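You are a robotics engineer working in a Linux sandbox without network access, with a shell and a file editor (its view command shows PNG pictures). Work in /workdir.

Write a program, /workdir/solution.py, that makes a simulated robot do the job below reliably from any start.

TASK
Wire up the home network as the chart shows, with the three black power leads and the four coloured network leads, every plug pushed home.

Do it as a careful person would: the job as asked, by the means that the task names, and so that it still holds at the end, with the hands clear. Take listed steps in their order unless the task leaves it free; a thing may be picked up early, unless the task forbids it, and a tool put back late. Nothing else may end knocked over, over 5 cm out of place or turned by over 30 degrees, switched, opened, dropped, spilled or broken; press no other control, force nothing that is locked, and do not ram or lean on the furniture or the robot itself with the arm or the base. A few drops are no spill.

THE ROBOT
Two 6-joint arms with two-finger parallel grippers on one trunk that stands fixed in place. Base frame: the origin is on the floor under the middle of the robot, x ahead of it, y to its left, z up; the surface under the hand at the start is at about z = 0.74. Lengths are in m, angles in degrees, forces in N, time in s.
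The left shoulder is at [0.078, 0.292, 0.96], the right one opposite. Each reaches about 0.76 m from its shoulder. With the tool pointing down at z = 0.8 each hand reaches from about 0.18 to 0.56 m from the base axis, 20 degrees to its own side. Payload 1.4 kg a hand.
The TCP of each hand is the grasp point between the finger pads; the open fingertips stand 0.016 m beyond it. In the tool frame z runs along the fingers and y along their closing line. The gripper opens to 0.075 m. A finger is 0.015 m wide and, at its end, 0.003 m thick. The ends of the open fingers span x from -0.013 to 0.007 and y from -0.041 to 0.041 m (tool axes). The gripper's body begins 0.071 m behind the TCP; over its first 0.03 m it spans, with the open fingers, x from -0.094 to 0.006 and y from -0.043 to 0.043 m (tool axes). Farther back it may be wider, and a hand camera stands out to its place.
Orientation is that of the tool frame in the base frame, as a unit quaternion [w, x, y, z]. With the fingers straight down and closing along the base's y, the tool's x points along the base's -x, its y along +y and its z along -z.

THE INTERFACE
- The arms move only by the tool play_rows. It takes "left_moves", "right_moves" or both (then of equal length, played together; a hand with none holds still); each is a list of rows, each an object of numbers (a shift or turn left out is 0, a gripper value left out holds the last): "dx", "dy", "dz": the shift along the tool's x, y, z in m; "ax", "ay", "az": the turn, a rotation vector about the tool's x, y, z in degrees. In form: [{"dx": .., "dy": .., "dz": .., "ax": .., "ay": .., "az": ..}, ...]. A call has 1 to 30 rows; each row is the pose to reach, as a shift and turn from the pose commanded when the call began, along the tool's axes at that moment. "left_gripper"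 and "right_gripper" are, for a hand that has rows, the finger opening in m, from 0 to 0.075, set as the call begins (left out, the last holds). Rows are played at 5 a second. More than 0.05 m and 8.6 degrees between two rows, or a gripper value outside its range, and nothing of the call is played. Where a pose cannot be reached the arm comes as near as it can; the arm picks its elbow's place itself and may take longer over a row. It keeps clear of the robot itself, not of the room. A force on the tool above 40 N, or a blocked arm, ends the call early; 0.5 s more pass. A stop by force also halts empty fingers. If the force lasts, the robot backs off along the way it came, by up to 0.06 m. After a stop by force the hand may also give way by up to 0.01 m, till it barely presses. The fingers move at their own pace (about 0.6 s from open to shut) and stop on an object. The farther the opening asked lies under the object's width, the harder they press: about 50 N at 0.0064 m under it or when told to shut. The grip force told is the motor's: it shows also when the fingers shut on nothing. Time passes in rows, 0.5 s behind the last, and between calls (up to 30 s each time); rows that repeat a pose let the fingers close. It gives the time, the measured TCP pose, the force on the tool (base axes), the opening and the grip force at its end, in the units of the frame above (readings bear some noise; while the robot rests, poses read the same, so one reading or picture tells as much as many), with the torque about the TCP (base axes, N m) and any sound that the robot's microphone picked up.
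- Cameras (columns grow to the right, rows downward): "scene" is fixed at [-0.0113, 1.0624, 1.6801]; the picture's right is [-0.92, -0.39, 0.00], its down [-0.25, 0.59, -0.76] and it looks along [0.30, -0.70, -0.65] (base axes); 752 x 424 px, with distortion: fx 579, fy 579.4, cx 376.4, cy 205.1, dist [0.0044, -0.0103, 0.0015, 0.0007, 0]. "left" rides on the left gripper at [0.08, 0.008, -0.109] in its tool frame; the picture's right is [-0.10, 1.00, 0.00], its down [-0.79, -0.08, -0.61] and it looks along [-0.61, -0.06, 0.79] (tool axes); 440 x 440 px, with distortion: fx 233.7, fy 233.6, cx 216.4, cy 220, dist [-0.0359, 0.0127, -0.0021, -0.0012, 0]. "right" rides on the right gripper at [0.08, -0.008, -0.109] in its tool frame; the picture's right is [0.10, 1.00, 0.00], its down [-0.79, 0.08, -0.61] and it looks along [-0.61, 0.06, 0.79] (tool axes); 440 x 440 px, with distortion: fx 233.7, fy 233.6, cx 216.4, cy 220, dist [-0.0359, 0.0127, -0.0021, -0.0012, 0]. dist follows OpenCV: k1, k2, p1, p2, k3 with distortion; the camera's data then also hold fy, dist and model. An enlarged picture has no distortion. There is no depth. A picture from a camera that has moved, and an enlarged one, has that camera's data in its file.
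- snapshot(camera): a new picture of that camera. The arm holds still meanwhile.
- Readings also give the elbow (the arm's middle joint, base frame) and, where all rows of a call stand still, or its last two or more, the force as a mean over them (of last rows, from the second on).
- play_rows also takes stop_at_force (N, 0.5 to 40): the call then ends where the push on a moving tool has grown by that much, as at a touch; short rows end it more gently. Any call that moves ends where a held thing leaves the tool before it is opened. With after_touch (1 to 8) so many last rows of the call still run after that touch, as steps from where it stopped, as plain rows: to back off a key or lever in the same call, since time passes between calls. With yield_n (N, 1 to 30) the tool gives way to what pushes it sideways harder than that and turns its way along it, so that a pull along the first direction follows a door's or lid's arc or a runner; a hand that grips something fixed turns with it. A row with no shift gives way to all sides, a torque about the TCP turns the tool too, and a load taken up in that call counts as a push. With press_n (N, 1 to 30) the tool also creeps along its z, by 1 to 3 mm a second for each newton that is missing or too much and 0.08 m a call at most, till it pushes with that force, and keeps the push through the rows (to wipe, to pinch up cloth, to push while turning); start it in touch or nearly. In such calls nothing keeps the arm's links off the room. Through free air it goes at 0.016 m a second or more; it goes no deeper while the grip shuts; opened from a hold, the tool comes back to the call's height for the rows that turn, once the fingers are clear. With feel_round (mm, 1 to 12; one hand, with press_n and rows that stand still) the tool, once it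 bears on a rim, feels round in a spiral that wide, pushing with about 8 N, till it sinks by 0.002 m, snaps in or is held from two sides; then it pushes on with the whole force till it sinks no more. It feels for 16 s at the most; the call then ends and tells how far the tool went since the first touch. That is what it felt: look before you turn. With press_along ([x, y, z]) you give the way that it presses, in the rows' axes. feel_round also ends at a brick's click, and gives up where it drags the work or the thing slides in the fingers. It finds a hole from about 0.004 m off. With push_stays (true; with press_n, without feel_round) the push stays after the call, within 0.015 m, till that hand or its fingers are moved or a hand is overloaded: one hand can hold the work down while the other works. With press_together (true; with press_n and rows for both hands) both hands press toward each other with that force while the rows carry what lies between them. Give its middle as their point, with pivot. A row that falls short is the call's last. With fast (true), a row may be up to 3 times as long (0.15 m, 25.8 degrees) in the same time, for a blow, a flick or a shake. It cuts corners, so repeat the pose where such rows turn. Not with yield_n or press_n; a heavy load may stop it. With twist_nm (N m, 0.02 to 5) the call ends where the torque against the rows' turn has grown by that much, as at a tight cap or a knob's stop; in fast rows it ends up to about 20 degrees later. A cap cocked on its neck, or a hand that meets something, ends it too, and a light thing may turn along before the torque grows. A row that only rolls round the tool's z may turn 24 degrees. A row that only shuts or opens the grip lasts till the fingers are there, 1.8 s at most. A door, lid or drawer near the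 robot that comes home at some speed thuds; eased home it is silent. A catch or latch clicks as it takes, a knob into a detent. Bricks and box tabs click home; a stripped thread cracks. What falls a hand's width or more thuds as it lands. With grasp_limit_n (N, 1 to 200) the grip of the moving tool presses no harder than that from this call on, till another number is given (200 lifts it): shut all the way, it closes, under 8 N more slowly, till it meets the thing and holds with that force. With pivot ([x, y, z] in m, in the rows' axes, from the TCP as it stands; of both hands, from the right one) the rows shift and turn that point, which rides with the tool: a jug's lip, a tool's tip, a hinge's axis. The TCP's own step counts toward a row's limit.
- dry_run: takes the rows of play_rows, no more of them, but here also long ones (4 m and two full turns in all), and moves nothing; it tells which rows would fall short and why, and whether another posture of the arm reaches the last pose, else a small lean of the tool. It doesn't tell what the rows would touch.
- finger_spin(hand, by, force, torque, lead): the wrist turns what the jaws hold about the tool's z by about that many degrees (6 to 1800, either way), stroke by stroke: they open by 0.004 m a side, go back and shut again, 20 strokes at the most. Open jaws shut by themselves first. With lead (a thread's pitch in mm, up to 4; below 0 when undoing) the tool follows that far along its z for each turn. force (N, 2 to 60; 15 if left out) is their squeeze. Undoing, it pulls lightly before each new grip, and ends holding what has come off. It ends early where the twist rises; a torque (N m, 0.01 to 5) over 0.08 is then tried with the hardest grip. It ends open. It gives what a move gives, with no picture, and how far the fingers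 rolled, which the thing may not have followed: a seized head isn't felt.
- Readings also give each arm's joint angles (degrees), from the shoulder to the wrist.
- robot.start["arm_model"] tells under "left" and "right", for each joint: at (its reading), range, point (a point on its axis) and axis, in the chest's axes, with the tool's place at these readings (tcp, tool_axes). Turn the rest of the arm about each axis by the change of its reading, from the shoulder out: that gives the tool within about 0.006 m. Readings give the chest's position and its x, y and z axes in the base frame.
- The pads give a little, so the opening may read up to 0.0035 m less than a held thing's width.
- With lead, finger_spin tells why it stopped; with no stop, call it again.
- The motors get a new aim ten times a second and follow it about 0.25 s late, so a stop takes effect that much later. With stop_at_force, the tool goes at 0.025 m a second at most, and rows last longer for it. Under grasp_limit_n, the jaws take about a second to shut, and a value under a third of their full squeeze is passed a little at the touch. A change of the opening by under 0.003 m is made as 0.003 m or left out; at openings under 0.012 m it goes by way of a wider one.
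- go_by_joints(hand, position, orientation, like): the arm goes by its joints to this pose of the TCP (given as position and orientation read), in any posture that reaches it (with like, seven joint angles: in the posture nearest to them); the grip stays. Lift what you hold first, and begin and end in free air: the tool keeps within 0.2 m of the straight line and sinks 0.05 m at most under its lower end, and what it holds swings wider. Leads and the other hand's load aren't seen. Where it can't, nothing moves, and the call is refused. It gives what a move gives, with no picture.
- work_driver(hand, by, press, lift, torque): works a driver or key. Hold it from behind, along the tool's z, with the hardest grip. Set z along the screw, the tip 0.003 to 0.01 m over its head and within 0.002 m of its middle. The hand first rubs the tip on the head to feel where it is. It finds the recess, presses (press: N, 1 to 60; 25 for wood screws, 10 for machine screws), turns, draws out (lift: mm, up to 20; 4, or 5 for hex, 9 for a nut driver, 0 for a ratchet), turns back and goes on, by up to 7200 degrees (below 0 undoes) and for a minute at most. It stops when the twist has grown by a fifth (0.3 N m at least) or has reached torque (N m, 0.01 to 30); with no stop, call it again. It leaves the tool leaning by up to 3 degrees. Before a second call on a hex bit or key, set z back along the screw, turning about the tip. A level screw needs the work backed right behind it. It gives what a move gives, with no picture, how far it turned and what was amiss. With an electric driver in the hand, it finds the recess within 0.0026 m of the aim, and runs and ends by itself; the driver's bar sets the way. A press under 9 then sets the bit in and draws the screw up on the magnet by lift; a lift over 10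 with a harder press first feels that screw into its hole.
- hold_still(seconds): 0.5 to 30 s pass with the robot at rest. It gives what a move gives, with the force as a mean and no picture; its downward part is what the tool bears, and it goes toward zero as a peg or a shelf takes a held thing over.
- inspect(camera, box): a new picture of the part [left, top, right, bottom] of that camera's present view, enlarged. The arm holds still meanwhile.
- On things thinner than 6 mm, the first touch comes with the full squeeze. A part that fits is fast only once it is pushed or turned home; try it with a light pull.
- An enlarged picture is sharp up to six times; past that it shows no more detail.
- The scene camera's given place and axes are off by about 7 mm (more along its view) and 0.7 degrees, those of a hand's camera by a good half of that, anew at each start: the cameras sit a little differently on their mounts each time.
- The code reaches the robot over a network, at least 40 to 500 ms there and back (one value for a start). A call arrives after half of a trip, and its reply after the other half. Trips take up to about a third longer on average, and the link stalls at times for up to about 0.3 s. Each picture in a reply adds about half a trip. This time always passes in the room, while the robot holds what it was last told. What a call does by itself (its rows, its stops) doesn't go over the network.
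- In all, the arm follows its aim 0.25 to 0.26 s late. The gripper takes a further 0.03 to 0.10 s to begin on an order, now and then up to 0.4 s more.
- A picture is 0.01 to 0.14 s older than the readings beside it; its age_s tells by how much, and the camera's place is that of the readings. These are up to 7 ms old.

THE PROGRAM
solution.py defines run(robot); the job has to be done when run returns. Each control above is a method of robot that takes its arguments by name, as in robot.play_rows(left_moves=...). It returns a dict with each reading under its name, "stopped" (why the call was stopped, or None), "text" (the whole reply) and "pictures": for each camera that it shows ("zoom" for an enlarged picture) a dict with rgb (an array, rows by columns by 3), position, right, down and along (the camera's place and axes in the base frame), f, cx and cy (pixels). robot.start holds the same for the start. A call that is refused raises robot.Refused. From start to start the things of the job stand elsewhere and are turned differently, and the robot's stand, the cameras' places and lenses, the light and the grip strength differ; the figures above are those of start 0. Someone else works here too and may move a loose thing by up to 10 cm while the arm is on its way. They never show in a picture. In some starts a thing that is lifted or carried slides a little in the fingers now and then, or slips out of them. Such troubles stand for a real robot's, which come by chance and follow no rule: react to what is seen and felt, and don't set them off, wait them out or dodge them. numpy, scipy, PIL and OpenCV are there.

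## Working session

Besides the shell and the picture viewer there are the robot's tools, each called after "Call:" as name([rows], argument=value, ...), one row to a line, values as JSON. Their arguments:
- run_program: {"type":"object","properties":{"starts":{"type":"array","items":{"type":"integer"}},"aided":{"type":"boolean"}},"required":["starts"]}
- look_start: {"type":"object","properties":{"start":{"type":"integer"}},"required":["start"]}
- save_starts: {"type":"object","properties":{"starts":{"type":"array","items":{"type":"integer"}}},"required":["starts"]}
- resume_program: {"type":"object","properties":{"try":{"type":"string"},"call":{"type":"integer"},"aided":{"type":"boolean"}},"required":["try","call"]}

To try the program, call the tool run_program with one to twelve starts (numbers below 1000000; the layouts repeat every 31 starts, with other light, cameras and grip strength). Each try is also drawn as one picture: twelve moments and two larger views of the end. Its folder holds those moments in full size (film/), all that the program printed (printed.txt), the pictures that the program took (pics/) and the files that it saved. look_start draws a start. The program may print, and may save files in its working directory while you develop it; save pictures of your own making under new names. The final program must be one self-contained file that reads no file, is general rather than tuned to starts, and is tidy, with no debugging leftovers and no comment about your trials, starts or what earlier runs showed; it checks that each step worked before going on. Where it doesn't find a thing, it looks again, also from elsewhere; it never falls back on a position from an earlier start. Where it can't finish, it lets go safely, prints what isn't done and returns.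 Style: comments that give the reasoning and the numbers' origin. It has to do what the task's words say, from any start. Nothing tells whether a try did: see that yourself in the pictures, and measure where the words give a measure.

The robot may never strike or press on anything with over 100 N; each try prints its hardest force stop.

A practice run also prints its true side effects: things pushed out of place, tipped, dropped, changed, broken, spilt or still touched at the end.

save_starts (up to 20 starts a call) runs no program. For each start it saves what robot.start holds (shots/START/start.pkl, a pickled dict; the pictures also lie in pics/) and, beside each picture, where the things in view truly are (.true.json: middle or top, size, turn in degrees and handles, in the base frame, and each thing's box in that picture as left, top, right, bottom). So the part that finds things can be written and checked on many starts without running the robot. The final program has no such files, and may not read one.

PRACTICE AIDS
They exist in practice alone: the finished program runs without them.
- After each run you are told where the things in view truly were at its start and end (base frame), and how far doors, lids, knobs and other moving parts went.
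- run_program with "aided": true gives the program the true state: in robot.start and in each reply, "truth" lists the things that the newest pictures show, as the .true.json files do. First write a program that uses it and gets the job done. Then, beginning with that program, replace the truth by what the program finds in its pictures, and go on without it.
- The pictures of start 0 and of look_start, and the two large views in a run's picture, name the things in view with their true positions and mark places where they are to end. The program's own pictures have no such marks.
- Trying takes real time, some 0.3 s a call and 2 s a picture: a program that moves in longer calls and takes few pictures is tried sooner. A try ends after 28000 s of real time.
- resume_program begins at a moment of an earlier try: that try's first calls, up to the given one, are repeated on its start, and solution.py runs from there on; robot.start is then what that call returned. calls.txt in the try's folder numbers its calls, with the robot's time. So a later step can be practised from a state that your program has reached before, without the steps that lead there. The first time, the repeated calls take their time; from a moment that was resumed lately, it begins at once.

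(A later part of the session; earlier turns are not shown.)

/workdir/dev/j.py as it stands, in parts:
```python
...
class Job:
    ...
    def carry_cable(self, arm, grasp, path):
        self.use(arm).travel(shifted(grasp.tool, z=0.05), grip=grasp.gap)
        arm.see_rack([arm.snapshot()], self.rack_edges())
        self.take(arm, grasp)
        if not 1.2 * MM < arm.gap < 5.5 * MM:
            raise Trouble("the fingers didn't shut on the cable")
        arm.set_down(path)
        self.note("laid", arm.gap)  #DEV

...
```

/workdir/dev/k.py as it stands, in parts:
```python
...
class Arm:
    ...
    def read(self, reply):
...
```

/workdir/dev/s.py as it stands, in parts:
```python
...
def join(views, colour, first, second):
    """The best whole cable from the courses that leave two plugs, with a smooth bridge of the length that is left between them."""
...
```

```bash
cd /workdir/dev; sed -i 's/if not 1.2 \* MM < arm.gap < 5.5 \* MM/if not 0.5 * MM < arm.gap < 5.5 * MM/' j.py; cat brief.py; cat v.py; cat p.py
```

```text
import sys,re
# compact notes: python brief.py run [from] [to]
run=sys.argv[1]; a=int(sys.argv[2]) if len(sys.argv)>2 else 0; b=int(sys.argv[3]) if len(sys.argv)>3 else 99999
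out=''
for l in open(f'/workdir/runs/{run}/notes.txt'):
    if not l.startswith('#'): out+='\n'+l.rstrip(); continue
    n=int(l.split()[0][1:]); w=l.split()[1:]
    if not a<=n<=b or not w: continue
    k=w[0]
    if k=='PLAN':
        m=re.match(r'#\d+ PLAN (\w+) (\w+ \w+) (\w+) (\S+) (\S+) other (\S+)',l); out+=f'\n{n} {m[1]} {m[2]} {m[3][0]} {m[4]} {m[5]}'+('' if ',45|' in m[6] else ' o'+m[6])
    elif k=='push': out+=' HOME' if w[1]=='HOME' else f' miss{w[2]}'
    elif k=='shift': out+=' shift '+' '.join(re.sub(r'[\[\].]','',x) if i>1 else x for i,x in enumerate(w[1:]))
    elif k=='laid': out+=' laid'
    elif k=='shut': out+=f' g{float(w[1])*1e3:.1f}'
    elif k=='TROUBLE': out+=f' !{n} '+' '.join(w[1:])[:60]
    elif k in('FLIP','DRAG','POP','LOOSE','END','SWING','Traceback'): out+=f'\n{n} '+' '.join(w)
    elif k=='find' and w[1]=='black': out+=f'\n  (find {" ".join(w[2:])})'
print(out.replace('  ',' '))
import numpy as np, cv2
from scipy.spatial.transform import Rotation

MM = 0.001

def pose(rotation=np.eye(3), position=(0, 0, 0)):
    T = np.eye(4)
    T[:3, :3], T[:3, 3] = rotation, position
    return T

def inverse(T):
    return pose(T[:3, :3].T, -T[:3, :3].T @ T[:3, 3])

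def apply(T, points):
    return np.asarray(points, float) @ T[:3, :3].T + T[:3, 3]

def turn(vector):
    return cv2.Rodrigues(np.asarray(vector, float))[0]

def turn_of(rotation):
    return Rotation.from_matrix(rotation).as_rotvec()

def unit(v):
    return v / (np.linalg.norm(v, axis=-1, keepdims=True) + 1e-12)

def sample(image, pixels):
    """Bilinear samples of an image at an array of pixels of any shape."""
    flat = np.asarray(pixels, np.float32).reshape(-1, 2)
    count = len(flat)
    flat = np.resize(flat, (-(-count // 1024), 1024, 2))
    values = cv2.remap(image, flat, None, cv2.INTER_LINEAR, borderMode=cv2.BORDER_REPLICATE)
    return values.reshape(-1, *image.shape[2:])[:count].reshape(*np.shape(pixels)[:-1], *image.shape[2:])

class Picture:
    def __init__(self, data):
        self.rgb = np.asarray(data["rgb"])
        self.focal = np.array([data["f"], data.get("fy", data["f"])], float)
        self.centre = np.array([data["cx"], data["cy"]], float)
        self.dist = np.array(data.get("dist", np.zeros(5)), float)
        axes = np.array([data["right"], data["down"], data["along"]], float).T
        self.reported = pose(Rotation.from_matrix(axes).as_matrix(), data["position"])
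        self.smooth = cv2.GaussianBlur(self.rgb.astype(np.float32) + 12, (0, 0), 0.7)
        self.log = np.log(self.smooth)
        self.free = np.ones(self.rgb.shape[:2], np.float32)
        self.free[:2] = self.free[-2:] = self.free[:, :2] = self.free[:, -2:] = 0

    def __getstate__(self):  #DEV
        return {k: (v.astype(np.uint8) if k == "free" else v) for k, v in self.__dict__.items() if k not in ("smooth", "log", "shares", "blind")}  #DEV
    def __setstate__(self, state):  #DEV
        self.__dict__.update(state); self.free = self.free.astype(np.float32)  #DEV
        self.smooth = cv2.GaussianBlur(self.rgb.astype(np.float32) + 12, (0, 0), 0.7); self.log = np.log(self.smooth)  #DEV

    def project(self, points):
        depth = np.maximum(points[..., 2], 0.01)
        x, y = points[..., 0] / depth, points[..., 1] / depth
        k1, k2, p1, p2, _ = self.dist
        r2 = np.minimum(x * x + y * y, 4)
        radial = 1 + k1 * r2 + k2 * r2 * r2
        return np.stack([x * radial + 2 * p1 * x * y + p2 * (r2 + 2 * x * x),
                         y * radial + 2 * p2 * x * y + p1 * (r2 + 2 * y * y)], -1) * self.focal + self.centre

    def rays(self, pixels):
        flat = ((np.asarray(pixels, float) - self.centre) / self.focal).reshape(-1, 1, 2)
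        flat = cv2.undistortPoints(flat, np.eye(3), self.dist).reshape(-1, 2)
        return np.c_[flat, np.ones(len(flat))]

    def sees(self, pixels):
        return sample(self.free, pixels) > 0.99

class Edges:
    """Short bits of outline: a point, the edge's direction, the way across it and the step in log colour that way."""
    def __init__(self, table=np.zeros((0, 13))):
        self.table = table
        self.point, self.along, self.across, self.step, self.weight = table[:, :3], table[:, 3:6], table[:, 6:9], table[:, 9:12], table[:, 12]
    def __add__(self, other): return Edges(np.vstack([self.table, other.table]))
    def __getitem__(self, which): return Edges(self.table[which])
    def __len__(self): return len(self.table)
    @staticmethod
    def of(point, along, across, step, weight=1.0):
        table = np.zeros((len(point), 13))
        table[:, :3], table[:, 3:6], table[:, 6:9], table[:, 9:12], table[:, 12] = point, along, across, step, weight
        return Edges(table)
    @staticmethod
    def line(a, b, across, step, spacing, weight=1.0):
        a, b = np.array(a, float), np.array(b, float)
        n = max(1, round(np.linalg.norm(b - a) / spacing))
        return Edges.of(a + np.outer((np.arange(n) + 0.5) / n, b - a), unit(b - a), across, step, weight)
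    def seen(self, picture, T):
        """Pixels and normals in the picture; T takes the model into the camera's frame."""
        pixel = picture.project(apply(T, self.point))
        along = unit(picture.project(apply(T, self.point + 1e-4 * self.along)) - pixel)
        normal = along[:, ::-1] * [1, -1]
        side = ((picture.project(apply(T, self.point + 1e-4 * self.across)) - pixel) * normal).sum(1)
        return pixel, normal * np.where(side < 0, -1, 1)[:, None]

def find_edges(picture, pixel, normal, step, reach):
    """For each edge, the offset along its normal of the best colour step within reach, and that step's strength."""
    offsets = np.arange(-np.ceil(reach) - 2.5, np.ceil(reach) + 2.6, 0.5)
    along = normal[:, ::-1] * [1, -1]
    grid = pixel[:, None, None] + offsets[None, :, None, None] * normal[:, None, None] + np.arange(-1, 2)[None, None, :, None] * along[:, None, None]
    profile = sample(picture.smooth, grid).mean(2)
    rise, level, offsets = profile[:, 2:] - profile[:, :-2], profile[:, 1:-1], offsets[1:-1]
    slope = np.einsum("nkc,nc->nk", rise / level, step)
    peak = np.zeros_like(slope)
    peak[:, 3:-3] = (slope * (slope >= np.roll(slope, 1, 1)) * (slope > np.roll(slope, -1, 1)) * (slope > 0))[:, 3:-3]
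    rows = np.arange(len(slope))
    best = np.clip(np.argmax(peak * np.exp(-0.5 * (offsets / reach) ** 2), 1), 3, len(offsets) - 4)
    strength = peak[rows, best]
    # A relative step peaks on the dark side of a blurred edge, so the place is taken from the plain step.
    plain = np.einsum("nkc,nc->nk", rise, step / level[rows, best])
    best = best - 2 + np.argmax(plain[rows[:, None], best[:, None] + np.arange(-2, 3)], 1)
    l, m, r = (plain[rows, best + k] for k in (-1, 0, 1))
    return offsets[best] + np.clip(0.25 * (r - l) / np.maximum(2 * m - l - r, 1e-6), -0.5, 0.5), strength

LIGHT = np.ones(3) / 3
WOOD = np.array([0.8, 0, -0.8])

def nudge(T, twist, about):
    """T after a small turn (first three) about a point of the camera's frame and a shift (last three)."""
    R = turn(twist[:3])
    return pose(R, about - R @ about + twist[3:]) @ T

def twist_between(T, start, about):
    change = T @ inverse(start)
    return np.r_[turn_of(change[:3, :3]), apply(change, about) - about]

def search(picture, edges, poses, reach, faint=0.04):
    """The best of the poses, each also tried shifted over the picture by up to reach pixels."""
    kinds, kind = np.unique(np.round(np.abs(unit(edges.step)), 1), axis=0, return_inverse=True)
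    maps = {}
    def response(k, sign, sector):
        if (k, sign, sector) not in maps:
            first = np.flatnonzero(kind == k)[0]
            step = edges.step[first] * signs[first] * sign
            channel = picture.log @ step.astype(np.float32)
            dy, dx = np.gradient(channel)
            a = sector * np.pi / 8
            across, along = dx * np.cos(a) + dy * np.sin(a), dx * np.sin(a) - dy * np.cos(a)
            value = across / (np.hypot(across, 1.5 * along) + faint) * picture.free
            maps[k, sign, sector] = np.pad(cv2.GaussianBlur(value.astype(np.float32), (0, 0), 0.8), 2 * reach)
        return maps[k, sign, sector]
    signs = np.sign(edges.step[:, 0] + 1e-9)
    best = (-np.inf,)
    height, width = picture.free.shape
    for T in poses:
        pixel, normal = edges.seen(picture, T)
        sector = np.round(np.arctan2(normal[:, 1], normal[:, 0]) * 8 / np.pi).astype(int)
        sector = (sector + 8 * (signs < 0)) % 16
        score = np.zeros((2 * reach + 1, 2 * reach + 1), np.float32)
        corner = np.round(pixel).astype(int) + reach
        inside = (corner >= 0).all(1) & (corner < [width + 2 * reach, height + 2 * reach]).all(1)
        for i in np.flatnonzero(inside):
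            x, y = corner[i]
            score += edges.weight[i] * response(kind[i], 1, sector[i])[y:y + 2 * reach + 1, x:x + 2 * reach + 1]
        _, top, _, where = cv2.minMaxLoc(score)
        if top > best[0]:
            best = (top, T, np.array(where) - reach, pixel, inside)
    _, T, shift, pixel, inside = best
    return T, pixel + shift, inside

def jacobian(picture, points, about):
    """How the pixels of points (camera frame) move with a twist about a point."""
    base = picture.project(points)
    moves = [np.cross(axis, points - about) for axis in np.eye(3)] + list(np.eye(3))
    return np.stack([(picture.project(points + 1e-5 * m) - base) / 1e-5 for m in moves], -1)

def align(pictures, edges, T, stiffness, about, reaches, guess=None, swell=0.0):
    """Pose (model to camera) at which the edges lie on colour steps. stiffness is the 6x6 prior on the twist from T.
    swell (pixels) is how much thicker or thinner than the model blur may make the whole outline look."""
    start, twist = T, np.zeros(6) if guess is None else twist_between(guess, T, about)
    for reach in reaches:
        T = nudge(start, twist, about)
        rows, offsets, weights, tried = [], [], [], 0
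        for picture in pictures:
            pixel, normal = edges.seen(picture, T)
            ok = picture.sees(pixel)
            if ok.any():
                offset, strength = find_edges(picture, pixel[ok], normal[ok], edges.step[ok], reach)
                rows.append(np.einsum("nk,nkj->nj", normal[ok], jacobian(picture, apply(T, edges.point[ok]), about + twist[3:])))
                offsets.append(offset)
                weights.append(edges.weight[ok] * np.clip(strength / 0.03 - 1, 0, 1))
                tried += edges.weight[ok].sum()
        if not rows:
            return T, 0, 0, np.zeros((6, 6))
        J, offset, weight = np.vstack(rows), np.concatenate(offsets), np.concatenate(weights)
        misfit = offset
        for scale in (reach / 1.5, reach / 3, reach / 3, reach / 4):
            w = weight / (1 + (misfit / scale) ** 2) ** 2
            common = w * swell ** 2 / (0.5 + w.sum() * swell ** 2)
            weighted = J.T * w - np.outer(J.T @ w, common)
            information = weighted @ J
            step = np.linalg.solve(information + stiffness, weighted @ offset - stiffness @ twist)
            misfit = offset - J @ step
            misfit = misfit - common @ misfit
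        twist = twist + step
    hits = (weight * (abs(misfit) < 0.5 * reach)).sum()
    return nudge(start, twist, about), hits, hits / tried, information
from r import *

HUES = {"red": np.array([1, -0.5, -0.5]), "yellow": np.array([0.5, 0.5, -1]), "green": np.array([-0.6, 1, -0.4]),
        "blue": np.array([-0.9, -0.1, 1]), "black": -LIGHT}

def block(x0, x1, half_y, half_z, bevel=0):
    half, middle = np.array([(x1 - x0) / 2, half_y, half_z]), np.array([(x0 + x1) / 2, 0, 0])
    signs = np.array([(a, b, c) for a in (-1, 1) for b in (-1, 1) for c in (-1, 1)])
    return MM * np.vstack([middle + signs * (half - bevel * (1 - axis)) for axis in np.eye(3)])

def cone(x0, x1, r0, r1):
    a = np.arange(16) * np.pi / 8
    return MM * np.vstack([np.c_[np.full(16, x), r * np.cos(a), r * np.sin(a)] for x, r in ((x0, r0), (x1, r1))])

def plug_parts(colour):
    """Boot, body and nose."""
    if colour == "black":
        return [cone(-35.2, -23.5, 3.05, 4.6), block(-23.5, 0, 6, 6, 2.3), cone(0, 9, 2.5, 2.5)]
    return [cone(-35.2, -23.5, 3.05, 4.6), block(-23.5, 0, 7, 6, 2.3), block(0, 13, 5.5, 4)]

def inside(polygon, pixels, margin=0.0):
    """Whether pixels lie in a convex polygon (in the order that cv2.convexHull gives), by more than margin."""
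    run = unit(np.roll(polygon, -1, 0) - polygon)
    offset = pixels[:, None] - polygon
    return ((run[:, 0] * offset[..., 1] - run[:, 1] * offset[..., 0]) > margin).all(1)

def outline(parts, picture, T, spacing):
    """For each convex part: samples of its silhouette (vertex indices, fraction), and its polygon."""
    result = []
    for part in parts:
        pixels = picture.project(apply(T, part))
        hull = cv2.convexHull(pixels.astype(np.float32), returnPoints=False).ravel()
        a, b = hull, np.roll(hull, -1)
        ends = np.cumsum(np.linalg.norm(pixels[b] - pixels[a], axis=1))
        at = np.arange(spacing / 2, ends[-1], spacing)
        k = np.searchsorted(ends, at)
        starts = np.r_[0, ends[:-1]]
        result.append((a[k], b[k], ((at - starts[k]) / (ends[k] - starts[k]))[:, None], pixels[hull]))
    return result

def plug_edges(colour, picture, T, spacing=2.5, nose=True):
    parts = plug_parts(colour)
    lines = outline(parts, picture, T, spacing)
    edges = Edges()
    from_front = inverse(T)[0, 3] > 0
    for i, (part, (a, b, f, _)) in enumerate(zip(parts, lines)):
        point = part[a] + f * (part[b] - part[a])
        pixel = picture.project(apply(T, point))
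        if i < 2:
            ok = ~inside(lines[1 - i][3], pixel, -0.7)
            if from_front: ok &= ~inside(lines[2][3], pixel, -0.7)
            if i == 0: ok &= part[a, 0] != part[b, 0]
            step, weight = HUES[colour], 1
        else:
            ok = ~inside(lines[1][3], pixel, -1.5) & nose
            step, weight = (-LIGHT if colour == "black" else LIGHT), 0.3
        edges += Edges.of(point[ok], unit(part[b] - part[a])[ok], (part.mean(0) - point)[ok], step, weight)
    return edges

PLUG_MIDDLE = np.array([-12 * MM, 0, 0])

def doubt(roll, pitch, yaw, along, across, up):
    """A plug's covariance in its own axes, from degrees and millimetres."""
    return np.diag(np.r_[np.radians([roll, pitch, yaw]), MM * np.array([along, across, up])] ** 2)

def fit_plug(picture, T, colour, spread, reach=0, turns=(0,), nose=True):
    """Plug to camera from a guess T and its covariance; also the new covariance and the share of the outline that was found."""
    about, axes = apply(T, PLUG_MIDDLE), np.kron(np.eye(2), T[:3, :3])
    stiffness = 0.5 * axes @ np.linalg.inv(spread) @ axes.T
    scale = picture.focal[0] / np.linalg.norm(about) * MM
    guess, edges = T, plug_edges(colour, picture, T, max(2.5, scale), nose)
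    if reach:
        best, pixel, inside = search(picture, edges, [nudge(T, np.r_[T[:3, 2] * a, 0, 0, 0], about) for a in turns], int(reach / MM * scale), 0.3)
        if inside.any():
            J = jacobian(picture, apply(best, edges.point[inside]), about).reshape(-1, 6)
            shift = (pixel - edges.seen(picture, best)[0])[inside].ravel()
            guess = nudge(best, np.linalg.solve(J.T @ J + 30 * stiffness, J.T @ shift), about)
    for size in (1.5, 1.0, 0.6):
        edges = plug_edges(colour, picture, guess, max(2.5, 0.7 * scale), nose)
        guess, _, share, information = align([picture], edges, T, 4 * stiffness, about, [max(1.5, size * scale)] * 2, guess, 0.25 * scale)
    return guess, 0.5 * axes.T @ np.linalg.inv(stiffness + information / 4) @ axes, share

def rolled(plug, angle):
    return plug @ pose(turn([angle, 0, 0]))

def find_latch(picture, T, colour):
    """A network plug's grey latch reaches back over its coloured body. Gives the roll from T at which such a stripe shows, or None."""
    hue, angles = unit(HUES[colour] - HUES[colour].mean()), np.radians(np.arange(-60, 61, 3))
    def tint(points):
        return sample(picture.log, picture.project(points)) @ hue
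    sideways = 2.4 * MM * unit(np.cross(T[:3, 0], T[:3, 3]))
    latch = np.array([apply(rolled(T, angle), LATCH) for angle in angles])
    body = np.median(tint(apply(T, np.outer(np.linspace(-20, -8, 7), [MM, 0, 0]))))
    stripe = np.mean(np.minimum(tint(latch + sideways), tint(latch - sideways)) - tint(latch), 1) / max(body, 0.3)
    if DEBUG_LATCH is not None: DEBUG_LATCH.append(stripe.max())  #DEV
    return angles[stripe.argmax()] if stripe.max() > 0.35 else None

LATCH = MM * np.array([(-6, 0, 8.8), (-7, 0, 9.1), (-8, 0, 9.4)])
DEBUG_LATCH = None  #DEV

def contrast(picture, T, colour):
    """The mean step in colour across a plug's outline; a black plug's shadow has the same shape, but a smaller step."""
    edges = plug_edges(colour, picture, T)
    pixel, normal = edges.seen(picture, T)
    steps = ((sample(picture.log, pixel + 2 * normal) - sample(picture.log, pixel - 2 * normal)) * edges.step).sum(1)
    return np.mean(steps * edges.weight * picture.sees(pixel))

def fit_lying_plug(picture, T, colour, spread, reach, rolls):
    """As fit_plug, for a plug that the twist in its cable may have rolled by one of these angles (degrees)."""
    fits = [fit_plug(picture, rolled(T, np.radians(roll)), colour, spread, reach, (-0.12, 0, 0.12)) for roll in rolls]
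    return fits[np.argmax([contrast(picture, fit[0], colour) + 0.03 * (roll == 0) for fit, roll in zip(fits, rolls)])]

def fit_held_plug(picture, T, colour, spread):
    """As fit_plug, for a plug between the pads. If it isn't where it is expected, it has slid or tipped between them.
    A network plug's nose is left out: from behind it is as grey as the table."""
    nose = colour == "black"
    fits = [fit_plug(picture, T, colour, spread + doubt(0.5, 2, 0.5, 0.7, 0.3, 0.7), 3 * MM, nose=nose)]
    if fits[0][2] < 0.8:
        for pitch in np.radians([-30, -20, -10, 0, 10, 20]):
            tipped = nudge(T, np.r_[T[:3, 1] * pitch, 0, 0, 0], apply(T, PLUG_MIDDLE))
            fits.append(fit_plug(picture, tipped, colour, spread + doubt(1, 5, 1, 5, 0.3, 2.5), 7 * MM, nose=nose))
    return max(fits, key=lambda fit: fit[2] + 0.15 * (fit is fits[0]))
```

Call:
run_program(starts=[1,30])

```text
start 1: the program ran to its end; ended at 1929 s after 1094 calls; force stops 0; side effects: none; picture: runs/031_start1/film.png
truly, at the start (base frame, m): network lead middle [0.321, 0.352, 0.743]; network plug middle [0.395, 0.428, 0.746], turned -59.0 degrees; network plug middle [0.425, 0.383, 0.746], turned -60.0 degrees; power lead middle [0.307, 0.27, 0.743]; power plug middle [0.414, 0.281, 0.746], turned -94.0 degrees; power plug middle [0.405, 0.229, 0.746], turned -100.0 degrees; power lead middle [0.359, 0.193, 0.743]; power plug middle [0.465, 0.203, 0.746], turned -99.0 degrees; power plug middle [0.457, 0.15, 0.746], turned -99.0 degrees; network lead middle [0.298, 0.162, 0.745]; network plug middle [0.405, 0.186, 0.746], turned -91.0 degrees; network plug middle [0.4, 0.132, 0.746], turned -92.0 degrees; power lead middle [0.333, 0.029, 0.743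]; power plug middle [0.439, 0.013, 0.746], turned -113.0 degrees; power plug middle [0.418, -0.037, 0.746], turned -113.0 degrees; network lead middle [0.278, -0.192, 0.743]
truly, at the end (base frame, m): network lead middle [0.399, 0.32, 0.771]; network plug middle [0.497, 0.392, 0.785], turned -90.0 degrees; network plug middle [0.497, 0.251, 0.785], turned -90.0 degrees; power lead middle [0.416, 0.233, 0.773]; power plug middle [0.495, 0.352, 0.785], turned -90.0 degrees; power plug middle [0.495, 0.114, 0.785], turned -91.0 degrees; power lead middle [0.412, 0.181, 0.769]; power plug middle [0.495, 0.291, 0.785], turned -90.0 degrees; power plug middle [0.495, 0.076, 0.785], turned -91.0 degrees; network lead middle [0.414, 0.057, 0.772]; network plug middle [0.496, 0.168, 0.785], turned -89.0 degrees; network plug middle [0.496, -0.057, 0.785], turned -91.0 degrees; power lead middle [0.395, 0.012, 0.763]; power plug middle [0.495, 0.038, 0.785], turned -90.0 degrees; power plug middle [0.495, -0.019, 0.785], turned -89.0 degrees; network lead middle [0.398, -0.163, 0.767]
END 14 TROUBLE 1 CLEAR 8 laid 9 failed 3

start 30: the program ran to its end; ended at 1328 s after 985 calls; force stops 0; side effects: none; picture: runs/031_start30/film.png
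truly, at the start (base frame, m): network lead middle [0.375, 0.434, 0.743]; network plug middle [0.482, 0.423, 0.746], turned -111.0 degrees; network plug middle [0.463, 0.372, 0.746], turned -111.0 degrees; power lead middle [0.326, 0.253, 0.743]; power plug middle [0.433, 0.259, 0.746], turned -101.0 degrees; power plug middle [0.423, 0.206, 0.746], turned -101.0 degrees; power lead middle [0.358, 0.171, 0.743]; power plug middle [0.465, 0.167, 0.746], turned -107.0 degrees; power plug middle [0.45, 0.115, 0.746], turned -107.0 degrees; network lead middle [0.344, 0.02, 0.744]; network plug middle [0.445, 0.056, 0.746], turned -85.0 degrees; network plug middle [0.452, 0.003, 0.746], turned -85.0 degrees; power lead middle [0.263, -0.013, 0.743]; power plug middle [0.357, 0.037, 0.746], turned -77.0 degrees; power plug middle [0.37, -0.016, 0.746], turned -77.0 degrees; network lead middle [0.351, -0.226, 0.743]
truly, at the end (base frame, m): network lead middle [0.398, 0.271, 0.77]; network plug middle [0.496, 0.342, 0.785], turned -90.0 degrees; network plug middle [0.496, 0.201, 0.785], turned -90.0 degrees; power lead middle [0.415, 0.183, 0.773]; power plug middle [0.495, 0.302, 0.785], turned -90.0 degrees; power plug middle [0.495, 0.064, 0.785], turned -91.0 degrees; power lead middle [0.41, 0.134, 0.769]; power plug middle [0.495, 0.241, 0.785], turned -90.0 degrees; power plug middle [0.495, 0.026, 0.785], turned -91.0 degrees; network lead middle [0.412, 0.004, 0.771]; network plug middle [0.496, 0.118, 0.785], turned -88.0 degrees; network plug middle [0.496, -0.107, 0.785], turned -91.0 degrees; power lead middle [0.395, -0.041, 0.763]; power plug middle [0.495, -0.012, 0.785], turned -91.0 degrees; power plug middle [0.495, -0.069, 0.785], turned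 -90.0 degrees; network lead middle [0.398, -0.213, 0.768]
END 14 TROUBLE 1 CLEAR 6 laid 7 failed 1
```

```bash
cd /workdir/dev; python - <<'E'
import re
s=open('brief.py').read()
s=s.replace("    elif k=='laid'","    elif k=='CLEAR': out+=f'\\n{n} '+' '.join(w)\n    elif k=='tip': out+=' tip'+''.join(' '.join(w[1:]).split('[ '))\n    elif k=='laid'")
open('brief.py','w').write(s)
E
python brief.py 031_start1; python brief.py 031_start30; grep -n "tip\|seen share\|push" /workdir/runs/031_start1/notes.txt | cut -c1-200
```

```text
85 CLEAR red modem LAN 0.0 (-104,350,6|30,0) (-102,400,6|17,-0) left 0.0 g2.9 laid
110 CLEAR red modem LAN 0.0 (-73,305,6|5,-0) (-73,345,6|16,-0) left 0.0 g2.9 laid
129 CLEAR black modem 9V 0.02 (-83,202,6|-5,0) (-83,305,6|7,-0) left 0.02 g1.9 laid
156 CLEAR black modem 9V 0.03 (-92,149,6|-26,-0) (-91,247,6|-15,-0) left 0.03 g2.2 laid
180 CLEAR black router 12V 0.1 (-33,124,6|-8,0) (-63,183,6|4,-0) left 0.1 g2.2 laid
202 CLEAR black router 12V 0.01 (-40,71,7|-15,1) (-63,127,6|-4,-0) left 0.01 g2.2 laid
222 CLEAR green switch 3 0.05 (-43,-377,6|11,0) (-63,-405,6|-0,-0) right 0.05 g3.2 laid
243 CLEAR green switch 3 0.0 (-56,-325,6|8,0) (-63,-352,6|-3,-0) right 0.0 g2.9 laid
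270 blue switch 2 r 0.0 (-150,-185,7|36,0) o(-121,-229,6|35,0) g12.8 tip3.9 2.6 -0.6] !306 stopped in row 3 (right hand): the arm was blocked; the comm
336 blue switch 2 r 0.0 (-132,-164,6|20,0) o(-93,-253,6|3,-0) g13.4 HOME
384 blue wall LOFT r 0.0 (-79,-269,6|-47,1) g12.8 HOME
432 green switch 3 r 0.0 (-60,-349,6|-1,-0) o(-66,-404,6|-0,-0) g12.8 HOME
474 green wall STUDY r 0.0 (-139,-331,7|-72,1) g12.8 HOME
520 black backup 5V l 0.0 (-56,-69,6|-23,-0) o(-78,-119,6|-25,0) g10.9 HOME
559 black switch 5V r 0.0 (-76,-121,6|-31,0) g10.9 HOME
604 yellow router LAN2 l 0.2 (-91,107,6|-3,-1) o(-98,54,6|-3,-1) g12.8 HOME
645 yellow switch 1 l 0.0 (-22,26,6|-3,-1) g12.8 tip1.3 -4.2 3.1] miss8 HOME
704 black router 12V l 0.0 (-84,177,7|64,-0) o(-51,137,8|66,-10) g10.9 tip3. -0.2 -2.2] HOME
 (find [(1.39), (1.4)] 0.09)
 (find [(1.32), (1.55)] 0.02)
771 black backup 12V l 2.17 (-129,133,6|80,0) shift 2.01 left -119 64 22 068 -176 158 19 g1.6 laid
794 black backup 12V l 0.47 (-52,105,10|-1,13) g10.9 HOME
834 black modem 9V l 0.0 (-83,306,7|12,2) o(-86,253,6|5,0) g10.9 HOME
877 black backup 9V l 0.0 (-64,235,7|-10,4) g10.9 tip2.3 -0.3 -0. ] miss8 tip2.4 -0.3 -0. ] miss8 tip2.6 -0.2 0.1] HOME
960 red router WAN l 0.0 (-72,347,6|18,-1) o(-101,400,6|21,0) g12.8 HOME
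1009 red modem LAN l 0.0 (-156,307,8|80,2) g12.8 HOME
1094 END 14 1317 218

85 CLEAR black modem 9V 0.0 (-65,230,6|-12,0) (-64,304,6|-1,-0) left 0.0 g1.3 laid
111 CLEAR black modem 9V 0.0 (-72,176,6|-20,0) (-72,248,6|-9,-0) left 0.0 g1.7 laid
134 CLEAR black router 12V 0.07 (-38,138,7|-16,1) (-63,181,6|-5,-0) left 0.07 g1.7 laid
157 CLEAR black router 12V 0.0 (-46,85,6|-16,1) (-63,127,6|-5,-0) left 0.0 g2.0 laid
179 CLEAR yellow router LAN2 0.0 (-52,28,6|4,-0) (-63,54,6|16,-0) left 0.0 g2.6 laid
204 CLEAR yellow router LAN2 0.0 (-45,-26,6|4,-0) (-63,0,6|15,-0) left 0.0 g3.0 laid
231 blue switch 2 r 0.0 (-69,-177,5|30,0) o(-44,-223,6|29,0) g12.9 HOME
271 blue wall LOFT r 0.0 (-44,-253,5|-27,1) g12.9 HOME
321 green switch 3 r 0.0 (-151,-312,6|40,0) o(-118,-352,6|42,0) g12.5 HOME
365 green wall STUDY r 0.0 (-111,-348,7|-62,2) g12.9 !385 stopped in row 3 (right hand): the force on the tool changed
415 green wall STUDY r 0.12 (-64,-282,6|-26,0) g12.9 HOME
456 black switch 5V r 0.0 (-124,-43,7|13,0) o(-139,10,6|14,0) g10.9 HOME
499 black backup 5V l 0.02 (-138,22,7|44,1) g10.9 HOME
547 yellow router LAN2 l 0.0 (-73,46,6|33,-0) o(-55,-3,6|35,0) g12.5 tip6.5 -0.3 -0.3] HOME
596 yellow switch 1 r 0.94 (-36,-8,6|8,-1) shift 0.66 left -160 2 21 04 -163 28 18 g3.0 laid
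619 yellow switch 1 r 0.05 (-80,-65,17|-53,-4) g12.9 tip[-3.3 0.4 -1.7] miss8 tip4.4 -0.2 1.9] HOME
684 black router 12V l 0.0 (-56,180,7|-1,3) o(-66,125,6|-4,0) g10.9 HOME
 (find [(1.53), (1.54)] 0.27)
727 black backup 12V l 0.0 (-61,121,6|-26,-1) g10.9 HOME
775 black modem 9V l 0.0 (-60,304,7|-0,3) o(-75,249,6|-8,0) g10.6 HOME
814 black backup 9V l 0.0 (-53,242,7|1,2) g10.9 HOME
861 red router WAN l 0.0 (-33,341,5|-21,-1) o(-16,392,6|-20,-1) g12.9 HOME
903 red modem LAN l 0.0 (-140,310,8|74,1) g12.9 HOME
985 END 14 979 176
43:#296   seen share 0.69
44:#296   tip [ 3.9  2.6 -0.6]
54:#366 push HOME 24 [-8.2, -0.6, 0.0] [[-2.6, -1.0, -0.1]] [9.3, -0.7, 2.3] [-18.3  -3.2  -4.2]
63:#410 push HOME 20 [-10.1, 1.0, -0.4] [[-2.3, -0.5, 1.1]] [5.8, -0.1, 2.5] [-16.4  -1.3  -2.5]
72:#458 push HOME 20 [-10.0, 0.3, -0.5] [[-1.7, -0.9, 1.1]] [7.0, -1.2, 2.1] [-14.6  -1.4  -3.3]
81:#505 push HOME 20 [-10.1, 0.2, -1.0] [[-1.7, -1.3, 1.4]] [6.3, -1.3, 3.0] [-16.3  -1.4  -4.3]
89:#547 push HOME 20 [-7.2, 1.4, -0.9] [[-2.6, 1.9, 0.8]] [7.1, 2.3, 1.9] [-16.4   2.   -2.1]
97:#589 push HOME 28 [-5.2, 1.0, -0.3] [[-1.4, -1.5, 0.4]] [9.6, -2.0, 2.9] [-19.7  -1.7  -3.3]
106:#633 push HOME 20 [-8.8, 0.9, 0.0] [[-1.9, 1.8, 1.1]] [6.5, 1.8, 2.7] [-14.7   0.4  -4.4]
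115:#673   seen share 0.56
116:#673   tip [ 1.3 -4.2  3.1]
117:#673 push failed 8 [-9.2, -1.5, 3.9] [[-6.3, -0.0, 3.8]] [-6.3, -0.0, 3.8] [-13.5   3.1   2.2]
118:#684 push HOME 16 [-9.0, 2.3, -1.1] [[-0.4, 3.0, -0.1]] [6.8, 3.6, 0.5] [-10.8  -2.8   4.1]
126:#729   seen share 0.73
127:#729   tip [ 3.  -0.2 -2.2]
128:#732 push HOME 20 [-5.8, -0.4, -2.3] [[-3.8, 1.2, -1.5]] [6.6, 1.3, 2.1] [-18.1  -1.2   0.4]
142:#820 push HOME 16 [-7.4, 0.9, -0.1] [[-2.0, 1.7, 1.1]] [3.9, 1.9, 2.4] [-11.3   1.3  -0.3]
150:#863 push HOME 24 [-6.3, -0.0, -0.6] [[-1.5, -0.2, 0.4]] [8.5, -0.8, 2.7] [-18.9  -0.9  -4.8]
158:#904   seen share 0.71
159:#904   tip [ 2.3 -0.3 -0. ]
160:#904 push failed 8 [-8.4, 0.6, -1.1] [[-3.5, 1.8, 0.3]] [-3.5, 1.8, 0.3] [-12.3   1.9   5.1]
161:#917   seen share 0.71
162:#917   tip [ 2.4 -0.3 -0. ]
163:#917 push failed 8 [-8.1, 0.9, -0.8] [[-3.8, 1.0, 0.4]] [-3.8, 1.0, 0.4] [-6.2 -1.   3.8]
165:#937   seen share 0.7
166:#937   tip [ 2.6 -0.2  0.1]
167:#940 push HOME 20 [-7.5, 1.3, -0.3] [[-3.6, 1.6, 0.9]] [5.9, 2.0, 2.7] [-16.6   0.6  -2.2]
176:#993 push HOME 20 [-8.8, -0.2, 0.3] [[-0.3, 0.3, 0.4]] [7.3, 0.9, 2.6] [-10.8   0.4  -6.7]
186:#1038 push HOME 24 [-8.5, 0.5, -0.5] [[-1.5, -0.2, 0.3]] [8.3, -0.3, 2.7] [-12.4  -1.8  -7.8]
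```

View /workdir/runs/031_start30/film.png

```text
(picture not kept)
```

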